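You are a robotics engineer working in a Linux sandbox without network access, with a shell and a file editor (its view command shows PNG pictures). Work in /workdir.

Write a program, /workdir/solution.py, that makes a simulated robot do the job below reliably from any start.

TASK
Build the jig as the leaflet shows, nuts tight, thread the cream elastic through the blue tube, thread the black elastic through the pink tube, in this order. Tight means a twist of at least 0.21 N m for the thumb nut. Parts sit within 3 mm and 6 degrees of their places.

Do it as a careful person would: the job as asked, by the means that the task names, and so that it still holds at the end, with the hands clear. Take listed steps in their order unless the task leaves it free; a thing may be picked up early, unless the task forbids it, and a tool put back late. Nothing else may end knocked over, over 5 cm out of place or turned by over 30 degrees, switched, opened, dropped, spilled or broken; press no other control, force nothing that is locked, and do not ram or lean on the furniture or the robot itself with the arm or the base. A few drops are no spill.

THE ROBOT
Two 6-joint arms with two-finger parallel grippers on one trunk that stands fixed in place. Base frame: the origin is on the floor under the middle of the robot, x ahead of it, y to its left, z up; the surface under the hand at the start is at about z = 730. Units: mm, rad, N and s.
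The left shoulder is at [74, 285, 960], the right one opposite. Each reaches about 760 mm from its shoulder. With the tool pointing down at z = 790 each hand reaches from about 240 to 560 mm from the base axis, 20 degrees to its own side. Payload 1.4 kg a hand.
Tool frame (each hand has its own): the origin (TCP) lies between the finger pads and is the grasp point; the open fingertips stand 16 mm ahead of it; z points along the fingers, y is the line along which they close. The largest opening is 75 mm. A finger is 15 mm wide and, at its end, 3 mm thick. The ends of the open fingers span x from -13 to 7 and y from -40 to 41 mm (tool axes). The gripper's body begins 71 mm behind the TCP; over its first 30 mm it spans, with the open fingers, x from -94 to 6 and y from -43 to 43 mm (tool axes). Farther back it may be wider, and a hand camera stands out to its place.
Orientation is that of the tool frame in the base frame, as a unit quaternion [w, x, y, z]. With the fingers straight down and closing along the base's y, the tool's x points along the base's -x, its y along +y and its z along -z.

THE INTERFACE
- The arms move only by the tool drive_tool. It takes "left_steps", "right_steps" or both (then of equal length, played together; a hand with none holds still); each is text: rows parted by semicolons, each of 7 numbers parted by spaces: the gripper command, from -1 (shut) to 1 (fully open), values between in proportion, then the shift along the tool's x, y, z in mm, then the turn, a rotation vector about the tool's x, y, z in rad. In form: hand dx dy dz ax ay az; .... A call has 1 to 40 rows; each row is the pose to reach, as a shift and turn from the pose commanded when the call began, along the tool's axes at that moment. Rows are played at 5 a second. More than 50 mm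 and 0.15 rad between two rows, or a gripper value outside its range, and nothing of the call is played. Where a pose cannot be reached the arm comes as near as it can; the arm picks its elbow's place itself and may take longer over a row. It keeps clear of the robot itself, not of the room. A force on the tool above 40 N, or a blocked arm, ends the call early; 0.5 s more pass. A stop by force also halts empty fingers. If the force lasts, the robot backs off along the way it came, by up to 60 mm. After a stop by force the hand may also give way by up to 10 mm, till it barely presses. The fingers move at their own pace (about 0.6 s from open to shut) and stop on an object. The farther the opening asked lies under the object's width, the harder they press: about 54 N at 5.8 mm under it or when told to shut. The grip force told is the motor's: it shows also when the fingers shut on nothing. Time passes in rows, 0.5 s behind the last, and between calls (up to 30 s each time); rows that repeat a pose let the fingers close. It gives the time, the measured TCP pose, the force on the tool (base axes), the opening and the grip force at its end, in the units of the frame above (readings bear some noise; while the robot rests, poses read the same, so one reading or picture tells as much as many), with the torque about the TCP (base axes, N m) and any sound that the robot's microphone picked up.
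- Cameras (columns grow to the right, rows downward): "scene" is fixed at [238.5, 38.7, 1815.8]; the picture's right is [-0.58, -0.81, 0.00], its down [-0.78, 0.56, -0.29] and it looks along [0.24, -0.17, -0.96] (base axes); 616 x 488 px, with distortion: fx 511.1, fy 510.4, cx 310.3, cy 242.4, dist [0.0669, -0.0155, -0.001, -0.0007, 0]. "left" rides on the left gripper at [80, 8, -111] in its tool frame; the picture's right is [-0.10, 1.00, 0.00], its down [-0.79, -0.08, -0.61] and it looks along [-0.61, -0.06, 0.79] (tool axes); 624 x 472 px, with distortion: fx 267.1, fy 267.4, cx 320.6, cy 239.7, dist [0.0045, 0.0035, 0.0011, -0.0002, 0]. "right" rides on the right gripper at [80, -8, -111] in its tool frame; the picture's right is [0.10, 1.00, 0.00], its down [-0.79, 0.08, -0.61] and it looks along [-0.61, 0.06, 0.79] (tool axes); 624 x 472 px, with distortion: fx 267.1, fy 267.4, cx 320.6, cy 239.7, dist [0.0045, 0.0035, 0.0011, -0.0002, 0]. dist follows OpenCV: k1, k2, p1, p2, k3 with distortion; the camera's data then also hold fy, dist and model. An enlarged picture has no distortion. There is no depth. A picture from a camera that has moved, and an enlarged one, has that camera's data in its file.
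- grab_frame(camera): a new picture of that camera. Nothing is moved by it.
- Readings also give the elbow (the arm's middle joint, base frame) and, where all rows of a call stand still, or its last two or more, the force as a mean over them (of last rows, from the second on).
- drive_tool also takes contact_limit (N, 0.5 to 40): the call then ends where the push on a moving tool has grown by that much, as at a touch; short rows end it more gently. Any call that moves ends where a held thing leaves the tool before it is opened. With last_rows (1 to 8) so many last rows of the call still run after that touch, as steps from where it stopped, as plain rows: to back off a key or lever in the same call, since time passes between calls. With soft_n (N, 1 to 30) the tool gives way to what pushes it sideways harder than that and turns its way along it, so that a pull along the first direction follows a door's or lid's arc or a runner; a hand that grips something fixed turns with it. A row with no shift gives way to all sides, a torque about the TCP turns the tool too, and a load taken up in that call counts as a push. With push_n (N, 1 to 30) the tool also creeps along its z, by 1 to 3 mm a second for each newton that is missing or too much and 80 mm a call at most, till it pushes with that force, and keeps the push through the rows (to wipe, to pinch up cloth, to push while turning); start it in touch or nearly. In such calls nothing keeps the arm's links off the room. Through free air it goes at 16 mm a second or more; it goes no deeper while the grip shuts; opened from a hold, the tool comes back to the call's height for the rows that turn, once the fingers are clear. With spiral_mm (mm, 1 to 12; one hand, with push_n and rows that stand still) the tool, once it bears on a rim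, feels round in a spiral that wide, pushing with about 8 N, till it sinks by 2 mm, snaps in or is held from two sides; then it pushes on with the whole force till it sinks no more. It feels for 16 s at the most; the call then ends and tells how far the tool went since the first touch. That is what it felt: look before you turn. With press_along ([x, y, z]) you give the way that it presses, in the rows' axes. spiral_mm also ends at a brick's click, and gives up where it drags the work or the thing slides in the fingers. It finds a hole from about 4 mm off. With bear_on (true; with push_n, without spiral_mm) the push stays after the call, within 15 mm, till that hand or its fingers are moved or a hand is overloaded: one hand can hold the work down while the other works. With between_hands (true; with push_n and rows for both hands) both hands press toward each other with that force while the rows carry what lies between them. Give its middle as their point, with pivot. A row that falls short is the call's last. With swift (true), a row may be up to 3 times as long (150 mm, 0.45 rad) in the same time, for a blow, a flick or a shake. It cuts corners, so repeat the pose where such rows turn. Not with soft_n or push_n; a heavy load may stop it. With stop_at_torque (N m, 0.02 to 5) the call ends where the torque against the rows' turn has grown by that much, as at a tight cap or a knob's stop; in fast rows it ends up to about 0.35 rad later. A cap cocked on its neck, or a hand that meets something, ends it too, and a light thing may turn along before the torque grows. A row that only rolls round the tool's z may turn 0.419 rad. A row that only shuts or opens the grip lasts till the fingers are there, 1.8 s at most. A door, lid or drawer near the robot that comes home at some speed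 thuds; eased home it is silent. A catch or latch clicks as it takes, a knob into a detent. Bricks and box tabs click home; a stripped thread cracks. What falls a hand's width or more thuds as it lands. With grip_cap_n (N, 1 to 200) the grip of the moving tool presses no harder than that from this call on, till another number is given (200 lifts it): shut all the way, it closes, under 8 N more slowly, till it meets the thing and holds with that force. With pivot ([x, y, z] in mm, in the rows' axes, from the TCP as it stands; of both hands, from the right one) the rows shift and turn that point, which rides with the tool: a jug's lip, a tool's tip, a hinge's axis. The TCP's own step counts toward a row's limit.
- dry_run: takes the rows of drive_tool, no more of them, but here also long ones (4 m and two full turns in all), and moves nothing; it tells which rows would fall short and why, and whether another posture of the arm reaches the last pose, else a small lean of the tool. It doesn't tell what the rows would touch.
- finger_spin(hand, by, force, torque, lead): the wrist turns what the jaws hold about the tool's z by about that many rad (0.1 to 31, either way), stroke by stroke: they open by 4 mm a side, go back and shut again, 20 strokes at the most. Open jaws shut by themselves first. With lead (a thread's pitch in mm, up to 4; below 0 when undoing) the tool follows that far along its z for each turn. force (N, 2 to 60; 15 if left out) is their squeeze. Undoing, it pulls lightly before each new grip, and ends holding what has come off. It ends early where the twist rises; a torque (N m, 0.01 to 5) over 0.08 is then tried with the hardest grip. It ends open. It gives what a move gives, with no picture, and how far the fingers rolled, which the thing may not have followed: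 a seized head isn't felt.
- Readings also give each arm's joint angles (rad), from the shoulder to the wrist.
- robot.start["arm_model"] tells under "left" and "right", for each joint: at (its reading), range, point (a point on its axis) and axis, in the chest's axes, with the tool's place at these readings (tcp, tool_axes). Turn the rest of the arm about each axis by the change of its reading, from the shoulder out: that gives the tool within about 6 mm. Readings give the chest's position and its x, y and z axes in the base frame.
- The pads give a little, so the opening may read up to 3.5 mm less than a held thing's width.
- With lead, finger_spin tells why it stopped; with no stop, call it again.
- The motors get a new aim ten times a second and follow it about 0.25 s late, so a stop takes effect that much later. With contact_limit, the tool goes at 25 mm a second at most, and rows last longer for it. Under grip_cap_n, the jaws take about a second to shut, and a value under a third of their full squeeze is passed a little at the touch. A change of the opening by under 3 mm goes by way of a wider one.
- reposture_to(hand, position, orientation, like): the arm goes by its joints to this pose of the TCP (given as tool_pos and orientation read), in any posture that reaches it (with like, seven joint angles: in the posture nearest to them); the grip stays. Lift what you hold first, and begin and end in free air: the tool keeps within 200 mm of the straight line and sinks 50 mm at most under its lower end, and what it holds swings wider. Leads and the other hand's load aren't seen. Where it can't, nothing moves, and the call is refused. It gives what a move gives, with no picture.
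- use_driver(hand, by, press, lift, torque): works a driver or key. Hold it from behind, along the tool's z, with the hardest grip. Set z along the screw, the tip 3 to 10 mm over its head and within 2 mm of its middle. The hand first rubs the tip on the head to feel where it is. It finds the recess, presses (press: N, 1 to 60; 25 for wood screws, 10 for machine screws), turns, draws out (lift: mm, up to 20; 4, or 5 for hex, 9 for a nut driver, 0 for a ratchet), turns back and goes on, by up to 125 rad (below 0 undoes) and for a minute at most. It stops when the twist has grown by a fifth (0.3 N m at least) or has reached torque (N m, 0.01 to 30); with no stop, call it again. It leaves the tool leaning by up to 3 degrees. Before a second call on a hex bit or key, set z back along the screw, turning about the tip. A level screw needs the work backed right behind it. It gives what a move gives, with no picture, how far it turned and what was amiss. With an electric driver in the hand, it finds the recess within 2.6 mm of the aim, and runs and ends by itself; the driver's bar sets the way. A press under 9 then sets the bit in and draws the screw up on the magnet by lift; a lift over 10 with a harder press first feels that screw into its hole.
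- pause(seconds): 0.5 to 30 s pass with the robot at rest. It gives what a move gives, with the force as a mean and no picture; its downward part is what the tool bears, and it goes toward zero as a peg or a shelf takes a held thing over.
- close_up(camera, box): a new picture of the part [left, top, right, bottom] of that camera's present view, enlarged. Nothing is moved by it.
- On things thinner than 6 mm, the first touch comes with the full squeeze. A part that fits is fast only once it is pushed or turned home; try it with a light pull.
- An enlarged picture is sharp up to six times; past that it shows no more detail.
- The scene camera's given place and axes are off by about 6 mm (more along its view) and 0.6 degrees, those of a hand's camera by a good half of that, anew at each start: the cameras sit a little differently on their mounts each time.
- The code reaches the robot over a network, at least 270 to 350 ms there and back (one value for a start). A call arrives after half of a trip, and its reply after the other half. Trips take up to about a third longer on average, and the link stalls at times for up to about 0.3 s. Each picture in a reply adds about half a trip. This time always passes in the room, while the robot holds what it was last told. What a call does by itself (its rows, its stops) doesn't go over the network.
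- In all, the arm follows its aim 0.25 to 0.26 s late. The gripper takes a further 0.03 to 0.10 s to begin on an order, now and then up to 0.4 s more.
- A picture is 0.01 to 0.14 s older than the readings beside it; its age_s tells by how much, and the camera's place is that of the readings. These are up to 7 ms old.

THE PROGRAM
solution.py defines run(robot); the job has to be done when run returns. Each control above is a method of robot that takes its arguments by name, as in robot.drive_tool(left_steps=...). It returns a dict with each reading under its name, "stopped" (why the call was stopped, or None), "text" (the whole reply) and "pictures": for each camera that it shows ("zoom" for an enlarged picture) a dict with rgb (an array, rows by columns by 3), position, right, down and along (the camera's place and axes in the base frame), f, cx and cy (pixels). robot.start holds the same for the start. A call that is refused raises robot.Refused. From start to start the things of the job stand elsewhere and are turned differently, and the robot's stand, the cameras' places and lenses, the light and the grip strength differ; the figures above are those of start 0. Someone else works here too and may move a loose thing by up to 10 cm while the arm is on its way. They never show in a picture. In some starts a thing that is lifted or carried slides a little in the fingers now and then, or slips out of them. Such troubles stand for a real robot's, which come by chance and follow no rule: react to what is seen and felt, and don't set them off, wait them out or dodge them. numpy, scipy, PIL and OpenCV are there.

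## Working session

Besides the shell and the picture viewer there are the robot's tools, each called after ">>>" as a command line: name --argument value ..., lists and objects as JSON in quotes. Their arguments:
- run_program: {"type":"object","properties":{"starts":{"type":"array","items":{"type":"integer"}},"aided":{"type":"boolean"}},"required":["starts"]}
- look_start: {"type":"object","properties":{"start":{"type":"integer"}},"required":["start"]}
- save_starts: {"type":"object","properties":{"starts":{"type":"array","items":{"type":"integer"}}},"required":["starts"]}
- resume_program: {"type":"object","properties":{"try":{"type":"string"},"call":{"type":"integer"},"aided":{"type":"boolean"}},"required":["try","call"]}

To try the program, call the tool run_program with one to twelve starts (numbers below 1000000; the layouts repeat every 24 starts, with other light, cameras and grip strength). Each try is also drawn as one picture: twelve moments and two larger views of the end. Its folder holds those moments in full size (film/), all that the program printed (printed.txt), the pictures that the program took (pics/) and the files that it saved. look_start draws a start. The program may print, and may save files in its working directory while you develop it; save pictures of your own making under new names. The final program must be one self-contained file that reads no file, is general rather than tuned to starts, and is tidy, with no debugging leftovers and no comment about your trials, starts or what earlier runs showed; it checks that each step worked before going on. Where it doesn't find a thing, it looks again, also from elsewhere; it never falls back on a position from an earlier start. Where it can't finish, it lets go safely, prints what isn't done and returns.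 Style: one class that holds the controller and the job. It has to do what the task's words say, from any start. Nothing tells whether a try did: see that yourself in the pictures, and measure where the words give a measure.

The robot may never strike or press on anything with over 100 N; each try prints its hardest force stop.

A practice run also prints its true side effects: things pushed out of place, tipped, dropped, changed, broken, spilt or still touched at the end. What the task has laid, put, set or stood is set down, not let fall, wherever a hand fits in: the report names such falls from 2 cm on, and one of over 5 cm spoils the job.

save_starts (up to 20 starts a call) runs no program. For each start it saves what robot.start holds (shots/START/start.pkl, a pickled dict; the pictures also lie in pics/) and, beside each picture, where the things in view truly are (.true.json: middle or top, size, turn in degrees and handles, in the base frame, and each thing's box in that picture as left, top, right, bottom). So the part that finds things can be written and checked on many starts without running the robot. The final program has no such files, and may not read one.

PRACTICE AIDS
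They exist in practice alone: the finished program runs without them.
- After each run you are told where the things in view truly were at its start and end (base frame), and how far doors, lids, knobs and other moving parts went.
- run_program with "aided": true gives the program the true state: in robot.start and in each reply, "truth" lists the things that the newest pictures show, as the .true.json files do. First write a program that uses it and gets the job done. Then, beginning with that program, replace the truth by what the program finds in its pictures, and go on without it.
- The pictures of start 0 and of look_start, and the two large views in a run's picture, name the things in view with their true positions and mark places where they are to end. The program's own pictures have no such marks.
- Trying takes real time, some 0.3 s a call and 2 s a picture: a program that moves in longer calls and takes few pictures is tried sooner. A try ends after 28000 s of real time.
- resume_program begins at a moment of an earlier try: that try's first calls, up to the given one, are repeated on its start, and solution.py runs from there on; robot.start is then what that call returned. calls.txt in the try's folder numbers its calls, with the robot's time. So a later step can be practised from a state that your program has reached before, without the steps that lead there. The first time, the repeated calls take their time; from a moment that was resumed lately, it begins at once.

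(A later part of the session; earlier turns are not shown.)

```bash
cd /workdir/dev; cat thread.py; cat sum.py trace.py
```

```text
    # ------------------------------------------------------------ taking a bodkin

    def spot_bodkin(self, hand, kind):
        """Look the table over for a bodkin. Gives it as a part, roughly placed."""
        for attempt in range(3):
            views, found = self.scan(hand, 0.15 * (-1) ** attempt * (attempt > 0), 25.0 * attempt), []
            for view in views:
                spots = view.on_level(np.argwhere(view.own >= 0)[:, ::-1], TABLE + 5).reshape(*view.own.shape, 3)
                region = (np.abs(spots[..., :2] - [470, -150]) < [250, 520]).all(2)
                streak = find_streak(view, kind, region, view.cam[2, 3] - TABLE + 30)
                if streak is not None:
                    tip, rear = sorted(view.on_level(streak[0], TABLE + 5), key=lambda p: p[1])
                    found.append((abs(np.linalg.norm(tip - rear) - 150), pose(rz(azimuth(tip - rear)), (tip + rear) / 2)))
            short, T = min(found, key=lambda f: f[0], default=(np.inf, None))
            if short < (25, 60, 110)[attempt]:
                self.parts = [p for p in self.parts if p.kind != kind] + [Part(kind, T)]
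                self.map_table(views)
                return self.parts[-1]
        raise Trouble("the " + NAMES[kind] + " wasn't found")

    def streak_of(self, view, part, T, leeway):
        depths = apply(inv(view.cam) @ T, [[75, 0, 0], [-75, 0, 0]])[:, 2]
        return find_streak(view, part.kind, view.silhouette(part.shape, T, leeway), np.maximum(depths, 80))

    def measure_bodkin(self, hand, part):
        """Fix a lying bodkin's pose from aside and from above. Gives the last view, or None."""
        sightings, slimmer, others = [], 0.5, self.things(part)
        for steep in (0.7, 1.35):
            sides = [azimuth(part.T[:3, 0]) + s * np.pi / 2 for s in (-1, 1)]
            toward = min(sides, key=lambda a: heading(a) @ heading(bearing(hand, part.T[:3, 3])[0]))
            self.viewpoint(hand, part.T[:3, 3], 230, toward, steep)
            view = self.look(hand, apply(part.T, part.shape.corners), 45)
            streak = self.streak_of(view, part, part.T, 45)
            if streak is None:
                return None
            sightings.append((view, streak[0]))
            part.T, misfit = fit_bodkin(sightings, part.T, [30, 30, 8, 0.1, 0.4], 0, others, 1.5)
            tip = view.project(apply(part.T, [75, 0, 0]))
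            slimmer += streak[1] * np.sign(np.diff(np.linalg.norm(streak[0] - tip, axis=1))[0]) * np.sin(steep)
            say("bodkin", part.T, np.degrees([azimuth(part.T[:3, 0]), part.T[2, 0]]), "misfit", misfit, "slimmer", slimmer)
        low = -75 * np.sign(part.T[2, 0])
        heights = apply(part.T, [[low, 0, 0], [-low, 0, 0]])[:, 2] - TABLE
        if heights[0] < 8.5:
            flat = heights[1] < 10.5
            T = pose(rz(azimuth(part.T[:3, 0])), part.T[:3, 3]) if flat else part.T
            T = moved(T, (TABLE + 2.5 - apply(T, [low, 0, 0])[2]) * UP)
            part.T = fit_bodkin(sightings, T, [30, 30, 0.01, 1e-4 if flat else 0.1, 0.4], low, others, 1.5)[0]
        if slimmer < 0:
            part.T = part.T @ pose(rz(np.pi))
        return view if misfit < 4 else None

    def bodkin_grasp(self, hand, part, view, places, tilts, turns=(0.0,)):
        """The best way to pinch the bodkin with the fingertips' corners, at one of these places along it and
        with the camera toward its rear, turned by one of turns: tool pose and opening, or None."""
        T, points, ranked = part.T, self.obstacles(hand, part), []
        pitch, wood, bare = np.arcsin(T[2, 0]), view.colour("wood"), view.colour("table")
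        for place, place_cost in places:
            touch = apply(T, [place, 0, 0])
            touch[2] = max(TABLE - 1.5, touch[2] - 8.5)
            for turn in turns:
                skew = abs(wrap(turn, np.pi))
                for opening in np.array([26, 17]) + 25 * skew:
                    for tilt in tilts:
                        R = hand_frame(azimuth(T[:3, 0]) + np.pi + turn, np.clip(tilt - pitch * np.cos(turn), -0.85, 0.3))
                        G = pose(R, touch - R @ [7 * (tilt < -0.1), 0, 16])
                        reach = min(self.slack(hand, moved(G, z * UP)) for z in (0, 45))
                        if reach < 0.06:
                            continue
                        feet = np.array([touch + x * heading(azimuth(R[:, 0])) + s * y * R[:, 1]
                                         for x in np.arange(-13, 12, 3.0) for s in (-1, 1)
                                         for y in np.arange(opening / 2 - 2, opening / 2 + 9, 2.0)])
                        uv = view.project(np.column_stack([feet[:, :2], np.full(len(feet), TABLE + 8)]))
                        blocked = (view.at(wood, uv) > 0.5).mean() * (touch[2] < TABLE + 14)
                        cost = place_cost + 100 * blocked + 12 * (view.at(bare, uv) < 0.3).mean() + 4 * skew
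                        if blocked < 0.05:
                            ranked.append((cost + (opening < 20) - 10 * min(reach, 0.25), G, opening))
        for _, G, opening in sorted(ranked, key=lambda r: r[0]):
            if min(self.clearance(hand, moved(G, z * UP), points, opening, TABLE - 20) for z in (0, 20, 40)) > 4:
                return G, opening
        return None

    def pinch(self, hand, part, grasp):
        """Take the bodkin up, once a look from over the grasp shows it still there. Out of a pipe it is drawn back."""
        G, self.opening[hand] = grasp
        before = part.T
        self.travel(hand, moved(G, 42 * UP), hold=3)
        view = self.look(hand, apply(part.T, part.shape.corners), 15)
        streak = self.streak_of(view, part, part.T, 14)
        if streak is None:
            return False
        part.T, misfit = fit_bodkin([(view, streak[0])], part.T, [3, 6, 0.5, 0.02, 0.05], -75, self.things(part))
        say("pinch", untwist(inv(before) @ part.T) * [1, 1, 1, 57, 57, 57], "misfit", misfit)
        if misfit > 5 or gap(before, part.T)[0] > 12:
            return False
        G = pose(G[:3, :3], np.r_[apply(part.T @ inv(before), G[:3, 3])[:2], G[2, 3]])
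        tips = [apply(inv(self.lane(y)) @ part.T, [75, 0, 0]) for y in (-LANE_Y, LANE_Y)]
        depth = max(tip[0] + 58 if np.hypot(*tip[1:]) < 18 else 0 for tip in tips)
        return self.close_on(hand, part, G, -depth * part.T[:3, 0] if depth > 0 else 30 * UP)

    def lay_handy(self, hand):
        """Lay the held bodkin on a bare spot near by, turned so that the left hand can take it by its rear."""
        part, points, ranked = self.held[hand], self.obstacles(hand), []
        low = apply(inv(self.in_hand[hand]), [0, 0, 16])[2]
        for x in range(300, 540, 20):
            for y in range(-40, 220, 20):
                for yaw in np.radians([-100, -80, -60, -40]):
                    T = pose(rz(yaw), [x, y, TABLE + max(2.5, -low)])
                    line = apply(T, [(s, 0, 0) for s in range(-90, 80, 15)])
                    room = min(self.room_at(line).min(), 30)
                    if room >= 15:
                        ranked.append((0.1 * gap(T, part.T)[0] + 10 * gap(T, part.T)[1] - room, T, line))
        for _, T, line in sorted(ranked, key=lambda r: r[0]):
            G, again = T @ inv(self.in_hand[hand]), T @ pose(hand_frame(np.pi, -0.75), [-70, 0, 15])
            if (min(self.slack(hand, G), self.slack(hand, moved(G, 40 * UP))) > 0.06 and self.slack("left", again) > 0.25
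                    and self.spare(line, part).min() > 25 and self.clearance(hand, G, points, 30, TABLE - 20) > 8):
                self.travel(hand, moved(G, 30 * UP))
                self.follow(hand, [moved(G, z * UP) for z in (16, 6, 1, -1)], touching=True, hold=3)
                return self.let_go(hand, 24, 50 * UP)
        raise Trouble("no free place for the " + NAMES[part.kind])

    def take_bodkin(self, kind, tilt):
        """Take the bodkin by its rear end with the left hand, so that it lies level when the hand has that tilt."""
        hand = "left"
        part = (self.of_kind(kind) or [None])[0]
        for _ in range(6):
            part = part or self.spot_bodkin(hand, kind)
            view = self.measure_bodkin(hand, part)
            if view is None:
                part = None
                continue
            grasp = self.bodkin_grasp(hand, part, view, [(-63, 0), (-66, 1), (-60, 1)], [tilt], (0, -0.15, 0.15))
            if grasp is not None:
                if self.pinch(hand, part, grasp):
                    return part
                continue
            turns = [a + b for a in (0, np.pi) for b in (0, -0.3, 0.3, -0.6, 0.6)]
            grasp = self.bodkin_grasp(hand, part, view, [(x, abs(x + 20) / 40) for x in range(-65, 56, 15)],
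                                      [0, -0.3, -0.6], turns)
            if grasp is None:
                raise Trouble("the " + NAMES[kind] + " can't be reached")
            if self.pinch(hand, part, grasp):
                self.lay_handy(hand)
        raise Trouble("the " + NAMES[kind] + " couldn't be taken up")

    # ------------------------------------------------------------ threading

    def lane(self, y):
        """The middle of a pipe, with x along it from the left hand's end to the right hand's."""
        B = self.cal.base()
        return B @ pose(rz(exit_side(B)), [0, y, AXIS_Z])

    def lane_view(self, y, points, steep=None):
        """The right camera's view of the jig and these points, posed in the lane's axes by the base itself.
        Without steep, from where the hand is."""
        L = self.lane(y)
        points = np.vstack([apply(self.cal.base(), SHAPES["base"].corners), apply(L, points)])
        if steep is not None:
            along, across = apply(inv(L), points)[:, 0], apply(inv(L), self.cal.base()[:3, 3])[1]
            target = apply(L, [(along.min() + along.max()) / 2, across, -15])
            toward = azimuth(self.cal.base()[:3, 0]) + robot_side(self.cal.base())
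            self.viewpoint("right", target, max(250, np.ptp(along)), toward, steep)
        view = self.look("right", points, 10)
        base = self.base_in(view, 0.3)
        if base is None:
            self.look_at_base(doubt=1.0)
            raise Trouble("the jig wasn't seen where it had been")
        view.cam = inv(base @ inv(self.cal.base()) @ self.lane(y)) @ view.cam
        return view

    def watch_bodkin(self, part, y, guess, spread, steeps, ends):
        """The bodkin's pose in the lane's axes, by its tip or by both ends, or None where it isn't seen."""
        jig = [(self.jig(), inv(self.lane(y)) @ self.cal.base())]
        shown = [[85, 0, 0], [-85 if ends > 1 or guess[0, 3] > 0 else -15, 0, 0]]
        sightings = []
        for steep in steeps:
            view = self.lane_view(y, apply(guess, shown), steep)
            streak = self.streak_of(view, part, guess @ pose(None, [40 * (0 < guess[0, 3] < 60), 0, 0]), 4 * spread[1] + 4)
            if streak is None:
                return None
            sightings.append((view, streak[0]))
        T, misfit = fit_bodkin(sightings, guess, spread, 60, jig, 0.5, ends)
        say("watch", apply(T, [75, 0, 0]), np.degrees([azimuth(T[:3, 0]), T[2, 0]]), "was", apply(guess, [75, 0, 0]), "misfit", misfit)
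        return T if misfit < 3 else None

    def aim_bodkin(self, part, y):
        """Bring the held bodkin onto the pipe's axis, its tip just short of the mouth, guided by the right camera."""
        hand = "left"
        self.travel(hand, self.lane(y) @ pose(None, [-150, 0, 8]) @ inv(self.in_hand[hand]))
        wanted, spread, steeps = pose(None, [-130, 0, 0]), [8, 6, 8, 0.08, 0.04], (1.3, 0.55)
        for _ in range(5):
            self.check_hold(hand)
            guess = inv(self.lane(y)) @ self.tool(hand) @ self.in_hand[hand]
            seen = self.watch_bodkin(part, y, guess, spread, steeps, 1)
            if seen is None and len(steeps) > 1:
                break
            if seen is not None:
                self.in_hand[hand] = inv(self.tool(hand)) @ self.lane(y) @ seen
                off = np.linalg.norm(apply(seen, [[75, 0, 0], [0, 0, 0]])[:, 1:], axis=1)
                if off[0] < 3 and off[1] < 4:
                    return
            if seen is None or len(steeps) == 1 and gap(seen, guess)[0] > 4:
                spread, steeps = [8, 6, 8, 0.08, 0.04], (1.3, 0.55)
                continue
            G = self.lane(y) @ wanted @ inv(self.in_hand[hand])
            self.line(hand, G, step=10, hold=3)
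            self.settle(hand, G, point=apply(self.in_hand[hand], [50, 0, 0]), weights=np.eye(3) - 0.8 * np.outer(*[self.lane(y)[:3, 0]] * 2))
            spread, steeps = [3, 2, 3, 0.03, 0.01], (None,)
        raise Trouble("the " + NAMES[part.kind] + " couldn't be aimed at the pipe")

    def feed(self, kind, y):
        """Push the bodkin into the pipe with the left hand till its tip stands out at the far end."""
        hand = "left"
        self.park("right")
        tilt = max((-0.68, -0.62, -0.74, -0.8), key=lambda t: min(
            0.25, *(self.slack(hand, self.lane(y) @ pose(hand_frame(np.pi, t), [x, 0, 10])) for x in (-225, -60))))
        part = self.take_bodkin(kind, tilt)
        self.aim_bodkin(part, y)
        self.travel("right", post("right", 0.1, 290, 960), hold=0)
        L, points = self.lane(y), self.obstacles(hand)
        start = (inv(L) @ self.tool(hand) @ self.in_hand[hand])[0, 3]
        way = [L @ pose(None, [x, 0, -1.5]) @ inv(self.in_hand[hand]) for x in np.arange(start, 12, 2.0)]
        way = [G for G in way if hand_distance(apply(inv(G), points), self.width(hand)).min() > 2]
        for leg in np.array_split(way, 5):
            done = self.follow(hand, leg[::-4][::-1], hold=3)
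            self.check_hold(hand)
            short = (leg[-1][:3, 3] - self.tool(hand)[:3, 3]) @ L[:3, 0]
            say("pushed", inv(L) @ self.tool(hand) @ self.in_hand[hand], "short", short, np.array(self.reply["left_contact_force"]))
            if not done or short > 9:
                self.line(hand, moved(way[0], -15 * L[:3, 0]))
                raise Trouble("the " + NAMES[kind] + " didn't go into the pipe")
        self.nod(hand, 4)
        self.let_go(hand, 22, 45 * UP - 45 * L[:3, 0])
        self.fed.add(kind)

    def draw(self, part, y):
        """Take the bodkin where it stands out, draw the elastic through and lay the bodkin down."""
        hand, goal = "right", pose(None, [182, 0, 3 - AXIS_Z])
        for _ in range(5):
            guess = inv(self.lane(y)) @ part.T
            inside = guess[0, 3] < 40
            if inside:
                guess = pose(None, [guess[0, 3], 0, -7])
            seen = self.watch_bodkin(part, y, guess, [20, 2, 1.5, 0.02, 0.02] if inside else [40, 10, 15, 0.25, 0.2],
                                     (1.2, 0.55), 1 if inside else 2)
            if inside and (seen is None or seen[0, 3] < -8):
                self.fed.remove(part.kind)
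                raise Trouble("the " + NAMES[part.kind] + " doesn't stand out of the pipe")
            if seen is None:
                part = self.spot_bodkin(hand, part.kind)
                continue
            part.T = self.lane(y) @ seen
            if seen[0, 3] > 155:
                return
            touch = apply(part.T, [max(57 - seen[0, 3], -20), 0, 0])
            grasps = []
            for tilt in (0.1, 0, -0.1, -0.2):
                R = hand_frame(azimuth(-part.T[:3, 0]), tilt - np.arcsin(part.T[2, 0]))
                G = pose(R, touch - R @ [0, 0, 9])
                if self.slack(hand, self.lane(y) @ moved(goal, 8 * UP) @ inv(part.T) @ G) > 0.04:
                    grasps.append((G, 30, 10 * abs(tilt)))
            choice = self.best_grasp(hand, grasps, self.obstacles(hand, part), 60)
            if choice is None:
                raise Trouble("the " + NAMES[part.kind] + " can't be reached")
            _, G, self.opening[hand] = choice
            grip = inv(self.lane(y)) @ G
            self.travel(hand, moved(G, 60 * UP), hold=3)
            view = self.lane_view(y, apply(seen, [[85, 0, 0]]))
            L = self.cal.camera(hand, view.joints) @ inv(view.cam)
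            L = level(L, self.lane(y))
            part.T = L @ seen
            if self.close_on(hand, part, L @ grip, 2 * UP):
                low = max(-apply(inv(self.in_hand[hand]), [0, 0, 16])[2], 0)
                way = [pose(None, [x, 0, -3]) for x in np.arange(seen[0, 3] + 8, 135, 14.0)]
                way += straight(way[-1] if way else seen, moved(goal, (low - 3) * UP), 12)
                self.follow(hand, [L @ T @ inv(self.in_hand[hand]) for T in way], touching=True, hold=3)
                self.check_hold(hand)
                self.let_go(hand, 26, 60 * UP)
        raise Trouble("the " + NAMES[part.kind] + " couldn't be drawn through")

    def thread(self, kind, y):
        if not self.calibrated["left"]:
            self.park("right")
            self.calibrate("left")
            self.find_tips("left")
        if kind not in self.fed:
            self.feed(kind, y)
        self.park("left")
        self.draw(self.of_kind(kind)[0], y)
        self.lane_view(y, [[-130, 0, -58], [130, 0, -58]], 1.0)
"""sum.py runprefix: short account of each try's log"""
import sys,glob,re
for d in sorted(glob.glob('/workdir/runs/%s*'%sys.argv[1])):
    try: L=open(d+'/log.txt').read().split('\n')
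    except Exception: continue
    print('==',d.split('/')[-1], ' '.join('%s@%s/%s'%(l.split()[3][:5],l.split()[0].split('.')[0],l.split()[4]) for l in L if 'CHECKPOINT' in l), [l.split('END')[1][:9] for l in L if ' END ' in l])
    last=None
    for i,l in enumerate(L):
        if '!!' in l:
            m=l.split('!!')[1].split(' ',2)
            if m[2]!=last or '!!' not in L[i-1]: print('   ',l[:12],m[1],m[2])
            last=m[2]
        elif l.startswith('Traceback'): print('   ','\n    '.join(x for x in L[i:i+60] if x and not x.startswith(' ') and 'Traceback' not in x and ' #' not in x[:12])[:300]); print('   ',[x.strip()[-40:] for x in L[i:i+60] if x.startswith('  File') and 'inner' not in x][-3:])
        elif 'TEXT' in l and 'torque grew' not in l and 'left the tool' not in l: print('   ',re.sub(r' +',' ',l)[:170])


# ================================================================ DEV ONLY
import pickle, sys, time, os, traceback, functools
np.set_printoptions(precision=1, suppress=True, linewidth=200)
DEV = dict(stack=[], depth=0, calls=0, views=[], clock=0.0, job=None)


def brief(v):
    if isinstance(v, np.ndarray) and v.shape == (4, 4):
        return "[%.1f %.1f %.1f|z %.2f %.2f %.2f]" % (*v[:3, 3], *v[:3, 2])
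    if isinstance(v, Part): return v.kind + "@%.0f,%.0f" % tuple(v.T[:2, 3])
    if isinstance(v, View): return "v%d" % v.n
    if isinstance(v, Fit): return "fit(%.2f n%d c%.2f %s)" % (v.score, v.count, v.cover, brief(v.T))
    if isinstance(v, (float, np.floating)): return "%.2f" % v
    if isinstance(v, np.ndarray): return str(v) if v.size <= 6 else "arr"
    if isinstance(v, (list, tuple)): return "(" + ",".join(brief(x) for x in v) + ")" if len(v) <= 4 else "list%d" % len(v)
    if callable(v): return "fn"
    return str(v)[:60]


def say(*a):
    print("%6.1f #%d" % (DEV["clock"], DEV["calls"]), " " * DEV["depth"], *[x if isinstance(x, str) else brief(x) for x in a])


class Spy:
    def __init__(self, robot):
        self.r, self.start, self.Refused = robot, robot.start, robot.Refused

    def __getattr__(self, name):
        def call(**kw):
            if DEV["clock"] > 2500: raise SystemError("dev time limit")
            r = getattr(self.r, name)(**kw)
            if name != "close_up":
                with open("calls.pkl", "ab") as f: pickle.dump((name, kw, {k: v for k, v in r.items() if k not in ("pictures", "truth")}, DEV["stack"][-1:]), f)
            DEV["calls"] += 1
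            DEV["clock"] = r.get("clock", DEV["clock"])
            if r.get("truth"): DEV["truth"] = r["truth"]
            odd = [l for l in r["text"].split("\n") if not l.startswith(("left_", "right_", "chest", "clock", "taken", "truth")) and "joints allow" not in l]
            if odd and name not in ("close_up", "dry_run"): say("  TEXT", name, " | ".join(odd)[:420])
            return r
        return call


QUIET = "lane jig streak_of reading joints tool width play things obstacles clearance slack raised sweep route repose loads room_at spare check_hold follow resync grasps of_kind stranger held_at seated nod swing off_line nudge land persist accept best_grasp reach_at on_table".split()


def traced(name, fn):
    @functools.wraps(fn)
    def inner(self, *a, **k):
        leaf = name in ("look", "line", "settle", "fingers", "base_in", "travel")
        t0 = time.process_time()
        if not leaf: say(name, *a)
        DEV["depth"] += 1
        DEV["stack"].append(name)
        try:
            r = fn(self, *a, **k)
        except Trouble as e:
            DEV["depth"] -= 1
            say("!!", name, str(e)); raise
        finally:
            DEV["stack"].pop()
        DEV["depth"] -= 1
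        if name == "look":
            r.n = len(DEV["views"]); r.fits = []; DEV["views"].append(r); r.call = DEV["calls"]; r.truth = DEV.get("truth"); r.width = self.width(a[0]); r.things = [(k, T.copy()) for sh, T in self.things() for k in SHAPES if SHAPES[k] is sh]
            say("look", a[0], r, "zoom %.1f" % (r.f / 267), "cpu %.1f" % (time.process_time() - t0))
        elif name in ("line", "travel", "settle"):
            now = self.tool(a[0])
            say(name, a[0], a[1], "off", now[:3, 3] - a[1][:3, 3], "%.1fdeg" % np.degrees(gap(now, a[1])[1]), "F", np.array(self.reply[a[0] + "_contact_force"]), "w", self.width(a[0]), "->", r, *(["cpu %.1f" % (time.process_time() - t0)] if name == "travel" else []))
        elif name == "base_in":
            say(name, *a, "->", None if r is None else untwist(inv(self.cal.base()) @ r) * [1, 1, 1, 57, 57, 57], a[0].fits[-1][2] if a[0].fits else None, "cpu %.1f" % (time.process_time() - t0))
        elif leaf or r is not None:
            say(name, *(a if leaf else ()), "->", r)
        if name in CHECKPOINTS: checkpoint(self, name)
        return r
    return inner


CHECKPOINTS = ("survey", "set_base_right", "lay_tube", "slide_pipe", "fit_bar", "screw_nut", "thread")
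_refine = refine


def refine(views, shape, T, *a, **k):
    f = _refine(views, shape, T, *a, **k)
    for v in views:
        if hasattr(v, "fits"): v.fits.append((([n for n in SHAPES if SHAPES[n] is shape] + ["base"])[0], inv(v.cam) @ f.T, f))
    return f


def checkpoint(job, name):
    state = {k: v for k, v in job.__dict__.items() if k not in ("robot", "reply")}
    for p in job.parts: p.shape = None
    parts = list(job.parts)
    state["parts"] = [dict(p.__dict__) for p in parts]
    for p in job.parts: p.shape = SHAPES[p.kind]
    state["cal"] = job.cal.__dict__; state["held"] = {h: None for h in SIDE}
    state["reply"] = {k: v for k, v in job.reply.items() if k != "pictures"}
    pickle.dump(state, open("state_%d.pkl" % (DEV["calls"] + DEV.get("first", 0)), "wb"))
    say("CHECKPOINT", name, DEV["calls"] + DEV.get("first", 0)); dump()


def restore(robot, path):
    job = Job.__new__(Job); state = pickle.load(open(path, "rb")); job.__dict__.update(state)
    job.__dict__.setdefault("calibrated", {"right": True, "left": False})
    job.robot = robot; job.cal = Calibration.__new__(Calibration); job.cal.__dict__.update(state["cal"])
    if len(job.cal.x) == 33:
        job.cal.x = np.r_[job.cal.x, 0, 0]; job.cal.P = np.pad(job.cal.P, (0, 2)); job.cal.P[33, 33] = job.cal.P[34, 34] = 25
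        job.free = {"right": job.room > 0, "left": np.zeros(job.room.shape, bool)}; job.fixtures = {"right": job.fixtures, "left": np.zeros((0, 3))}; job.fed = set()
    job.parts = []; job.__dict__.setdefault("fed", set())
    for d in state["parts"]:
        p = Part(d["kind"], d["T"]); p.__dict__.update(d); p.shape = SHAPES[p.kind]; job.parts.append(p)
    DEV["first"] = int(path.split("_")[-1][:-4])
    return job


def dump():
    os.makedirs("views", exist_ok=True)
    for v in DEV["views"]:
        if not getattr(v, "dumped", False) and (v is not DEV["views"][-1] or DEV.get("end")):
            pickle.dump(dict(png=cv2.imencode(".png", v.rgb)[1], f=v.f, centre=v.centre, hand=v.hand, joints=v.joints, cam=v.cam, mount=v.mount, table=v.table, width=v.width, truth=v.truth, things=v.things,
                             fits=[(k, T, f.score) for k, T, f in v.fits]), open("views/%d.pkl" % v.n, "wb"))
            v.dumped = True
    DEV["views"] = [v if i >= len(DEV["views"]) - 8 or not getattr(v, "dumped", False) else Gone for i, v in enumerate(DEV["views"])]


class Gone: dumped = True


for _n, _f in list(Job.__dict__.items()):
    if callable(_f) and not _n.startswith("_") and _n not in QUIET:
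        setattr(Job, _n, traced(_n, _f))


def run(robot):
    sys.stdout = open("log.txt", "w", buffering=1)
    spy = Spy(robot)
    try:
        resumed = robot.start.get("clock", 1) > 0
        job = restore(spy, "/workdir/runs/" + RESUME) if resumed else Job(spy)
        DEV["job"] = job
        script(job, resumed)
    except Exception:
        print(traceback.format_exc())
    DEV["end"] = True; dump()
    if DEV["job"]:
        j = DEV["job"]; say("END cpu %.0f" % time.process_time(), *j.parts[:4]); say(*j.parts[4:]); say("base", j.cal.base(), np.degrees(j.cal.x[32]), "x", np.degrees(j.cal.x[:6]), j.cal.x[9:12])
```

```bash
cd /workdir/dev; cat calib_job.py plan.py calib.py; sed -i "s/elif 'TEXT' in l and 'torque grew' not in l and 'left the tool' not in l:/elif 'TEXT' in l and 'torque grew' not in l and 'left the tool' not in l and 'stops so far' not in l:/" sum.py; grep -h "stops so far" ../runs/030_start3/log.txt | head -2 | cut -c1-500
```

```text
    # ------------------------------------------------------------ getting to know the table

    def scan(self, hand, aside=0.0, farther=0.0):
        """Pictures of the whole of the table that this arm works on."""
        self.opening[hand], views = 0.0, []
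        for outward, reach, height, tilt in SCAN[hand]:
            self.travel(hand, post(hand, outward + aside, reach + farther, height, tilt))
            views.append(self.look(hand))
        return views

    def calibrate(self, hand):
        """See the base from many sides. Gives the evidence that its label is where the front is taken to be."""
        self.opening[hand], front, seen = 0.0, 0.0, 0
        for side, tilt, lean, distance in CALIBRATION[hand]:
            target = self.cal.base()[:3, 3] + 35 * UP
            ahead, points = bearing(hand, target)[0], self.obstacles(hand)
            for aside, up, over, farther in LEEWAYS:
                T = look_pose(hand, target, ahead + SIDE[hand] * np.radians(side + aside), np.radians(max(tilt + up, -62)),
                              distance + farther, SIDE[hand] * (lean + over))
                if self.slack(hand, T) > 0.04 and self.clearance(hand, T, points) > 25:
                    self.travel(hand, T)
                    view = self.look(hand, apply(self.cal.base(), SHAPES["base"].corners), 35 if seen < 3 else 15)
                    base = self.base_in(view, 1.0 if seen < 3 else 0.4)
                    if base is not None:
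                        front, seen = front + front_evidence(view, base, self.things("base")), seen + 1
                    break
        if seen < 3:
            raise Trouble("the base wasn't seen often enough")
        self.calibrated[hand] = True
        return front

    def find_tips(self, hand):
        """Measure where the fingertips lie in the camera's picture, with bare table behind them."""
        self.opening[hand], found, choices = 75.0, 0, []
        tips = np.array([(x, y, 15.0) for x in (-8, 20) for y in (-52, -38, -24, 24, 38, 52)])
        for outward in np.arange(-0.9, 0.9, 0.12):
            for reach, height, tilt in ((300, 900, 0), (380, 900, 0), (300, 900, 0.3), (380, 900, 0.3), (300, 960, 0.2)):
                T = post(hand, outward, reach, height, tilt)
                eye, ahead = apply(T, [80, 0, -111]), apply(T, tips)
                behind = [eye + (ahead - eye) * (z - eye[2]) / (ahead[:, 2:] - eye[2]) for z in (TABLE, TABLE + 45)]
                room = min(self.room_at(np.vstack(behind)).min(), self.spare(np.vstack(behind)).min(), 25)
                choices.append((0.02 * gap(T, self.tool(hand))[0] - room, T))
        for _, T in sorted(choices, key=lambda c: c[0])[:5]:
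            if self.slack(hand, T) > 0.04 and self.clearance(hand, T, self.obstacles(hand), 75) > 20:
                self.travel(hand, T, hold=4)
                view = self.look(hand, apply(self.tool(hand), tips), 8)
                point = find_fingertips(view, self.width(hand))
                if point is not None and self.cal.see_point(hand, point, TIP * [1, 0, 1], 0.5) < 5:
                    return

    def take_stock(self, views):
        """List the loose parts that the views show, and map where the table is bare."""
        for view in views:
            self.repose(view)
        self.parts = [p for p in self.parts if p.seat is not None or p in self.held.values()]
        fixed = self.things()
        for kind, count in KIT.items():
            ranked = []
            if sum(p.kind == kind for p in self.parts) < count:
                for fit in (fit for view in views for fit in find_loose(view, kind, fixed)):
                    shares = [colour_match(view, kind, fit.T, fixed)[0] for view in views]
                    ranked.append((fit.score + np.nanmean(shares) + 0.2 * fit.cover, fit.T))
            for merit, T in sorted(ranked, key=lambda r: -r[0]):
                apart = all(shape.distance(apply(inv(at), T[:3, 3:].T))[0] > 4 for shape, at in self.things())
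                if merit > 0.9 and apart and len(self.of_kind(kind)) < count and self.stranger(kind, T, 34):
                    self.parts.append(Part(kind, T))
        self.map_table(views)

    def of_kind(self, kind):
        return [p for p in self.parts if p.kind == kind]

    def stranger(self, kind, T, apart, *skip):
        """Whether no listed part of that kind lies so near to T."""
        return all(gap(p.T, T)[0] > apart for p in self.of_kind(kind) if p not in skip)

    def map_table(self, views):
        bare, hidden, other = (np.zeros(GRID.shape[:2], bool) for _ in range(3))
        for view in views:
            known = np.zeros(view.own.shape, bool)
            for shape, T in self.things():
                known |= view.silhouette(shape, T, 10)
            uv = view.project(GRID)
            inside = view.open_at(uv) & (apply(inv(view.cam), GRID)[..., 2] > 50)
            green = view.at(view.colour("table"), uv) > 0.3
            bare |= inside & green
            hidden |= inside & view.at(known, uv)
            other |= inside & ~green & ~view.at(known, uv)
        hand = views[0].hand
        self.free[hand] = cv2.medianBlur((bare | hidden & ~other).astype(np.uint8), 3) > 0
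        self.room = 5 * cv2.distanceTransform((self.free["left"] | self.free["right"]).astype(np.uint8), cv2.DIST_L2, 5)
        shut = cv2.erode((other & ~bare).astype(np.uint8), np.ones((13, 5), np.uint8), anchor=(2, 0)) > 0
        shut &= (GRID[..., 0] > 620) & (GRID[..., 1] < 240)
        foot = np.array([GRID[column.argmax(), j] for j, column in enumerate(shut.T) if column.any()]).reshape(-1, 3)
        self.fixtures[hand] = np.vstack([foot + [0.25 * z + 10, 0, z] for z in range(0, 270, 12)])

    def room_at(self, points):
        """How far the points lie, on the table, from its edge and from all that is no known part."""
        ij = np.rint((np.asarray(points)[..., :2] - GRID[0, 0, :2]) / 5).astype(int)
        ij = np.clip(ij, 0, np.array(self.room.shape) - 1)
        return self.room[ij[..., 0], ij[..., 1]]

    def spare(self, points, *skip):
        """How far the points lie, seen from above, from the known things."""
        cloud = np.vstack([apply(T, shape.cloud[::5]) for shape, T in self.things(*skip)] + [np.zeros((1, 3))])
        return cKDTree(cloud[:, :2]).query(np.asarray(points)[..., :2])[0]

    def locate_base(self, views):
        """Find the base afresh, keeping its front where that is known."""
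        for view in sorted(views, key=lambda v: -v.colour("wood")[40:300, 150:474].sum()):
            self.repose(view)
            fit = spot_base(view, self.jig(), azimuth(self.cal.base()[:3, 0]), self.calibrated[view.hand])
            if fit is not None:
                self.cal.set_base(fit.T)
                self.base_known = True
                self.base_in(view)
                return
        raise Trouble("the base wasn't found")

    def survey(self):
        self.park("left")
        views = self.scan("right")
        self.locate_base(views)
        self.take_stock(views)
        front = self.calibrate("right")
        if front < 0:
            self.cal.x[32] += np.pi
        self.take_stock(views)
        self.find_tips("right")
        if len(self.parts) < sum(KIT.values()):
            self.recount()

    def recount(self):
        """Look the table over again, from other places than before."""
        self.rounds += 1
        views = self.scan("right", 0.13 * (-1) ** self.rounds, 25.0 * (self.rounds % 3 - 1))
        self.locate_base(views)
        self.take_stock(views)


def level(T, like):
    """T with no more tilt than like has."""
    return pose(rz(rotvec(T[:3, :3] @ like[:3, :3].T)[2]) @ like[:3, :3], T[:3, 3])


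def facing(T, G, kind):
    """The same pose of a symmetric part, told so that its y is the closing line and its length leads to the camera."""
    R = G[:3, :3].T @ T[:3, :3]
    if kind in BODKINS:
        return T
    if kind == "bar":
        return T @ pose(max([np.eye(3), rx(np.pi), ry(np.pi), rz(np.pi)], key=lambda C: np.trace((R @ C)[:2, :2])))
    flip = rx(np.pi) if kind != "nut" and R[0, 2] < 0 else np.eye(3)
    return T @ pose(flip @ rz(np.arctan2(-(R @ flip)[1, 0], (R @ flip)[1, 1])))


def squared(grip, kind):
    """The pose in the hand that the flat pads force on a part: centred, its long axis across the closing line."""
    long = 0 if kind in ("bar", *BODKINS) else 2
    axis = grip[:3, long]
    flat = unit(axis * [1, 0, 1])
    turn = rot(np.cross(axis, flat) / np.sinc(np.arccos(np.clip(axis @ flat, -1, 1)) / np.pi))
    pad = np.array([0, 0, 10.0])
    return pose(turn @ grip[:3, :3], (pad + turn @ (grip[:3, 3] - pad)) * [1, 0, 1])


FOOTPRINT = np.array([(x, y, 0) for x in np.linspace(-65, 65, 9) for y in np.linspace(-80, 80, 11)])


def in_the_way(cloud, way):
    """Whether the base, at any of these poses, comes near the points."""
    return any((np.abs(apply(inv(B), cloud)[:, :2]) < [65 + 24, 80 + 24]).all(1).any() for B in way)


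def drag_path(A, B):
    """The base's poses from A to B; it turns mostly toward the end."""
    n = len(straight(A, B, 15))
    return [pose(between(A, B, t ** 1.5)[:3, :3], between(A, B, t)[:3, 3]) for t in np.arange(1, n + 1) / n]


def exit_side(B):
    """Azimuth, in the base's own axes, of the pipes' end that is toward the right arm."""
    return 0.0 if B[1, 0] < 0 else np.pi


def robot_side(B):
    """Azimuth, in the base's own axes, of its long side's direction that is toward the robot."""
    return np.pi / 2 * np.sign(B[:2, 1] @ (shoulder("right") - B[:3, 3])[:2])


def lane_seat(y, side=0.0, lean=0.0):
    """A tube's or pipe's pose in the base, its axis toward side, rolled away from the studs by lean."""
    return pose(rx(-np.sign(y) * lean) @ hand_frame(side, np.pi / 2), [0, y, AXIS_Z])


def tube_poses(y, side):
    """The hand's usual poses, in the base's axes, when it lays a tube."""
    T = lane_seat(y, side, TUBE_LEAN) @ pose(ry(np.radians(-55)), [10, 0, 0])
    return [T, moved(T, 55 * UP)]


def pipe_poses(y):
    """The hand's usual poses, in the base's axes, when it slides a pipe in."""
    return [pose(hand_frame(0, tilt), [x, y, z]) for x, z, tilt in
            ((-120, 80, 0.44), (-118, 66, 0.44), (-88, 66, 0.44), (-57, 66, 0.44), (-85, 100, 0), (-50, 54, 0))]


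# ---------------------------------------------------------------- self-calibration

class Calibration:
    """Kalman filter over each arm's joint offsets, sag and camera mount, the jig base's place, and how
    far the left shoulder lies off.

    The base stands level on the table, so every sight of it tells how the camera truly lies.
    """

    FIRST = {"right": 0, "left": 15}
    SPREAD = np.r_[np.radians([1.2, 1.2, 1.2, 3.0, 2.0, 4.0]), np.radians([0.5, 0.5, 0.3]),
                   [3.5] * 3, np.radians([0.35] * 3)]
    PLAY = np.radians([0.15, 0.15, 0.15, 0.25, 0.25, 0.3])

    def __init__(self, mounts):
        self.given = mounts
        self.x = np.zeros(35)
        self.P = np.diag(np.r_[self.SPREAD, self.SPREAD, 1e3, 1e3, 3.0, 5.0, 5.0] ** 2)

    def offsets(self, hand, q, x=None):
        x = (self.x if x is None else x)[self.FIRST[hand]:]
        hand_arm = np.cos(q[1] + q[2] + q[3] - np.pi / 2) * np.sin(q[4])
        fore_arm = 0.7 * np.cos(q[1] + q[2] - np.pi / 2 - FORE_BEND) + 0.3 * hand_arm
        return x[:6] + np.r_[0, x[6:9] * [0.9 * np.sin(q[1]) + 0.6 * fore_arm, fore_arm, hand_arm], 0, 0]

    def stand(self, hand, x=None):
        return np.r_[(self.x if x is None else x)[33:], 0] * (hand == "left")

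    def tool(self, hand, q, x=None):
        """The true tool pose at these joint readings."""
        return moved(forward(hand, q + self.offsets(hand, q, x)), self.stand(hand, x))

    def readings(self, hand, T):
        """The joint readings at which the tool truly has this pose, or None."""
        q = inverse(hand, moved(T, -self.stand(hand)))
        return None if q is None else q - self.offsets(hand, q - self.offsets(hand, q))

    def mount(self, hand, x=None):
        x = (self.x if x is None else x)[self.FIRST[hand]:]
        return pose(rot(x[12:15]) @ self.given[hand][:3, :3], self.given[hand][:3, 3] + x[9:12])

    def camera(self, hand, q, x=None):
        return self.tool(hand, q, x) @ self.mount(hand, x)

    def base(self, x=None):
        x = self.x if x is None else x
        return pose(rz(x[32]), [x[30], x[31], TABLE])

    def set_base(self, T, spread=30.0):
        self.x[30:33] = T[0, 3], T[1, 3], azimuth(T[:3, 0])
        self.P[30:33, :], self.P[:, 30:33] = 0, 0
        self.P[30:33, 30:33] = np.diag([spread, spread, spread / 100]) ** 2

    def update(self, hand, misfit, noise, gate):
        """Take in one observation, unless it lies more than gate standard deviations off."""
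        x, first = self.x.copy(), self.FIRST[hand]
        for _ in range(3):
            r, J = misfit(x), np.zeros((len(noise), 35))
            for i in [*range(first, first + 15), *range(30, 35)]:
                J[:, i] = (misfit(x + 1e-4 * np.eye(35)[i]) - r) / 1e-4
            spin = J[:, first:first + 6] * self.PLAY
            S = J @ self.P @ J.T + noise + spin @ spin.T
            surprise = r + J @ (self.x - x)
            K = self.P @ J.T @ np.linalg.inv(S)
            x = self.x - K @ surprise
        distance = np.sqrt(surprise @ np.linalg.solve(S, surprise))
        if distance < gate:
            self.x, self.P = x, self.P - K @ S @ K.T
        return distance

    def see_base(self, view, fit):
        seen = inv(view.cam) @ fit.T
        noise = np.linalg.inv(fit.information / 4 + 1e-4 * np.eye(6))
        noise += np.diag([0.3] * 3 + [0.001] * 3) ** 2
        return self.update(
            view.hand, lambda x: untwist(inv(seen) @ inv(self.camera(view.hand, view.joints, x)) @ self.base(x)),
            noise, 7.0)

    def see_point(self, hand, in_camera, in_tool, spread):
        return self.update(hand, lambda x: apply(self.mount(hand, x), in_camera) - in_tool,
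                           np.eye(3) * spread ** 2, 5.0)
1728.4 #602        TEXT drive_tool stops so far: 1, the hardest at 40 N | stopped in row 5 (right hand): the force on the tool passed its limit at 40 N (the readings are from after the stop); the commanded pose is now the measured one
1730.8 #603         TEXT drive_tool stops so far: 1, the hardest at 40 N
```

```bash
cd /workdir; python3 dev/sum.py 030 | cut -c1-220 | head -120; for s in 0 1 2 3 4 5 6 7 8 9 10 11; do echo $s $(tail -1 runs/030_start$s/log.txt | cut -c1-100) $(ls runs/030_start$s | tr '\n' ' ' | sed 's/state_[0-9]*.pkl//g'); done
```

```text
== 030_start0 surve@63/23 set_b@90/34 lay_t@136/54 lay_t@175/72 slide@268/117 slide@358/163 fit_b@402/186 fit_b@451/214 []
     566.1 #265  run_down the thumb nut isn't between the fingers
     595.1 #280  locate_base the base wasn't found
     646.0 #294  locate_base the base wasn't found
== 030_start1 surve@65/23 set_b@89/34 lay_t@129/52 lay_t@167/69 slide@226/101 slide@286/131 fit_b@362/172 fit_b@427/205 screw@725/307 screw@1088/401 []
    1230.2 #442  aim_bodkin the cream elastic's bodkin couldn't be aimed at the pipe
    1234.9 #443  free_spot no free place for the cream elastic's bodkin
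    1524.1 #548  take_bodkin the cream elastic's bodkin couldn't be taken up
    1528.2 #549  free_spot no free place for the cream elastic's bodkin
== 030_start10 surve@67/23 set_b@91/34 lay_t@147/62 lay_t@214/93 slide@272/123 slide@328/152 fit_b@366/171 fit_b@435/208 []
== 030_start11 surve@66/23 set_b@114/45 lay_t@152/63 lay_t@194/85 slide@260/120 slide@343/168 fit_b@391/196 fit_b@449/228 screw@737/317 screw@1092/404 threa@1403/502 threa@1573/555 [' cpu 192 ']
== 030_start2 surve@65/23 set_b@130/44 lay_t@171/62 lay_t@234/92 slide@316/134 slide@372/163 fit_b@409/183 fit_b@458/213 screw@783/322 screw@1181/424 threa@1432/499 threa@1607/554 [' cpu 207 ']
== 030_start3 surve@63/23 set_b@153/56 lay_t@194/72 lay_t@252/100 slide@317/132 slide@403/176 fit_b@488/224 fit_b@533/250 screw@812/337 screw@1231/451 threa@1475/524 []
    1742.1 #607  draw the black elastic's bodkin doesn't stand out of the pipe
    1792.4 #620  take_bodkin the black elastic's bodkin can't be reached
    1809.6 #625  take_bodkin the black elastic's bodkin can't be reached
    1886.2 #652  take_bodkin the black elastic's bodkin can't be reached
    1963.5 #680  take_bodkin the black elastic's bodkin can't be reached
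== 030_start4 surve@60/23 set_b@179/58 lay_t@229/80 lay_t@263/97 slide@348/143 slide@405/174 fit_b@488/213 fit_b@544/246 screw@865/355 screw@1303/475 threa@1533/546 threa@1729/609 [' cpu 243 ']
     424.4 #182  travel no clear way for the right arm
     427.4 #183  travel no clear way for the right arm
     427.4 #183  travel no clear way for the right arm
     432.2 #184  travel no clear way for the right arm
     432.2 #184  travel no clear way for the right arm
     436.8 #185  travel no clear way for the right arm
     436.8 #185  travel no clear way for the right arm
== 030_start5 surve@66/23 set_b@66/23 lay_t@120/49 lay_t@164/68 slide@227/101 slide@292/135 fit_b@340/161 fit_b@376/181 screw@655/270 screw@976/357 []
    1393.7 #494  draw the cream elastic's bodkin couldn't be drawn through
    1641.2 #587  draw the cream elastic's bodkin couldn't be drawn through
    1914.0 #688  draw the cream elastic's bodkin couldn't be drawn through
== 030_start6 surve@66/23 set_b@120/45 lay_t@154/60 lay_t@196/79 slide@257/108 slide@323/140 fit_b@375/166 []
     480.3 #220  take no clamp bar could be taken up
     557.0 #263  take no clamp bar could be taken up
     633.0 #306  take no clamp bar could be taken up
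     708.8 #348  take no clamp bar could be taken up
     783.5 #390  take no clamp bar could be taken up
== 030_start7 surve@64/23 set_b@245/109 lay_t@308/138 lay_t@357/160 [' cpu 177 ']
     245.8 #109  set_base_right the base couldn't be brought within reach
     530.4 #247 TEXT drive_tool right hand out of reach, approached as far as the arm can: row 22 (row 22: the arm would meet the robot's body; short by 7.0 mm and 0.052 rad)
     533.5 #249 TEXT drive_tool right hand out of reach, approached as far as the arm can: row 2 (row 2: the arm would meet the robot's body; short by 15.0 mm and 0.035 rad)
     535.2 #250  travel the right arm was stopped on its way
     701.2 #335 TEXT drive_tool right hand out of reach, approached as far as the arm can: row 29 (row 29: the arm would meet the robot's body; short by 5.0 mm and 0.052 rad)
     704.2 #337 TEXT drive_tool right hand out of reach, approached as far as the arm can: row 2 (row 2: the arm would meet the robot's body; short by 4.0 mm and 0.017 rad)
     705.7 #338  travel the right arm was stopped on its way
     868.8 #420 TEXT drive_tool right hand out of reach, approached as far as the arm can: row 29 (row 29: the arm would meet the robot's body; short by 7.0 mm and 0.07 rad)
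     872.1 #422 TEXT drive_tool right hand out of reach, approached as far as the arm can: row 3 (row 3: the arm would meet the robot's body; short by 24.0 mm and 0.105 rad)
     873.6 #423  travel the right arm was stopped on its way
    1090.6 #502 TEXT drive_tool right hand out of reach, approached as far as the arm can: row 29 (row 29: the arm would meet the robot's body; short by 5.0 mm and 0.052 rad)
    1095.3 #504 TEXT drive_tool right hand out of reach, approached as far as the arm can: row 3 (row 3: the arm would meet the robot's body; short by 25.0 mm and 0.105 rad)
    1097.5 #505  travel the right arm was stopped on its way
    1324.6 #586 TEXT drive_tool right hand out of reach, approached as far as the arm can: row 29 (row 29: the arm would meet the robot's body; short by 6.0 mm and 0.07 rad)
    1329.3 #588 TEXT drive_tool right hand out of reach, approached as far as the arm can: row 3 (row 3: the arm would meet the robot's body; short by 22.0 mm and 0.087 rad)
    1331.5 #589  travel the right arm was stopped on its way
    1586.6 #681 TEXT drive_tool right hand out of reach, approached as far as the arm can: row 27 (row 27: the arm would meet the robot's body; short by 16.0 mm and 0.017 rad
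    1590.7 #683 TEXT drive_tool right hand out of reach, approached as far as the arm can: row 1 (row 1: the arm would meet the robot's body; short by 15.0 mm and 0.017 rad)
    1592.8 #684  travel the right arm was stopped on its way
== 030_start8 surve@66/23 set_b@127/44 lay_t@167/63 lay_t@229/92 slide@433/201 slide@497/232 fit_b@532/253 fit_b@573/278 []
== 030_start9 surve@69/23 set_b@160/58 lay_t@225/89 lay_t@264/107 slide@319/135 slide@384/168 fit_b@424/189 fit_b@511/235 []
0 747.5 #326 look right v87 zoom 2.0 cpu 1.2 calls.pkl log.txt pics printed.txt solution.py views
1 1743.7 #620 look left v198 zoom 1.0 cpu 77.8 calls.pkl log.txt pics printed.txt solution.py views
2 1617.0 #556 base [449.8 -158.6 730.0|z 0.00 0.00 1.00] 95.18 x [-0.2 0. 0.3 0.6 0.2 -1. ] [ 2. calls.pkl calls.txt film film.png log.txt pics printed.txt solution.py views
3 1974.1 #684 look left v188 zoom 2.1 cpu 5.0 calls.pkl log.txt pics printed.txt solution.py views
4 1737.8 #611 base [391.2 -140.3 730.0|z 0.00 0.00 1.00] 101.27 x [ 1.6 -0.8 0.5 -3.6 0.8 -5.3] [-2 calls.pkl calls.txt film film.png log.txt pics printed.txt solution.py views
5 2106.5 #749 scan -> (v266,v267,v268,v269) calls.pkl log.txt pics printed.txt solution.py views
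6 855.4 #429 fingers right 52.00 -> 52.20 calls.pkl log.txt pics printed.txt solution.py views
7 1619.8 #691 base [342.5 -175.9 730.0|z 0.00 0.00 1.00] -54.16 x [ 0.1 0.2 -0.6 1.6 -0.8 -0.5] [-2 calls.pkl calls.txt film film.png log.txt pics printed.txt solution.py views
8 763.0 #347 fingers right 54 -> 54.30 calls.pkl log.txt pics printed.txt solution.py views
9 762.2 #312 look right v75 zoom 1.9 cpu 48.9 calls.pkl log.txt pics printed.txt solution.py views
10 724.7 #299 viewpoint right [ 427.8 -109.8 819.7] 220 2.32 0.80 calls.pkl log.txt pics printed.txt solution.py views
11 1584.5 #557 base [415.5 -181.8 730.0|z 0.00 0.00 1.00] 85.19 x [-1.5 -0.3 0.2 1.6 -3.4 -0.9] [-4. calls.pkl calls.txt film film.png log.txt pics printed.txt solution.py views
```

```bash
cd /workdir; for s in 0 1 2 3 4 5 6 7 8 9 10 11; do echo $s $(stat -c '%y' runs/030_start$s/solution.py | cut -c12-19) $(stat -c '%y' runs/030_start$s/log.txt | cut -c12-19) $(tail -1 runs/030_start$s/log.txt | cut -c1-12) $(head -c 300 runs/030_start$s/printed.txt); done; cat /sys/fs/cgroup/memory.events /sys/fs/cgroup/memory.max /sys/fs/cgroup/memory.peak 2>/dev/null; free -m; df -h /workdir | tail -1; du -sh runs
```

```text
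0 05:03:39 05:32:39 747.5 #326
1 05:03:41 06:33:08 1743.7 #620
2 05:04:25 06:11:02 1617.0 #556
3 05:03:41 06:21:21 1974.1 #684
4 05:04:24 06:13:50 1737.8 #611
5 05:04:25 06:28:00 2106.5 #749
6 05:05:30 05:33:48 855.4 #429
7 05:04:26 06:02:35 1619.8 #691
8 05:05:31 05:33:37 763.0 #347
9 05:03:41 05:43:44 762.2 #312
10 05:05:25 05:32:44 724.7 #299
11 05:05:22 06:11:01 1584.5 #557
               total        used        free      shared  buff/cache   available
Mem:            3984         375        3272          13         566        3609
Swap:              0           0           0
/dev/vda        252G  3.8G   78G   5% /
2.4G	runs
```

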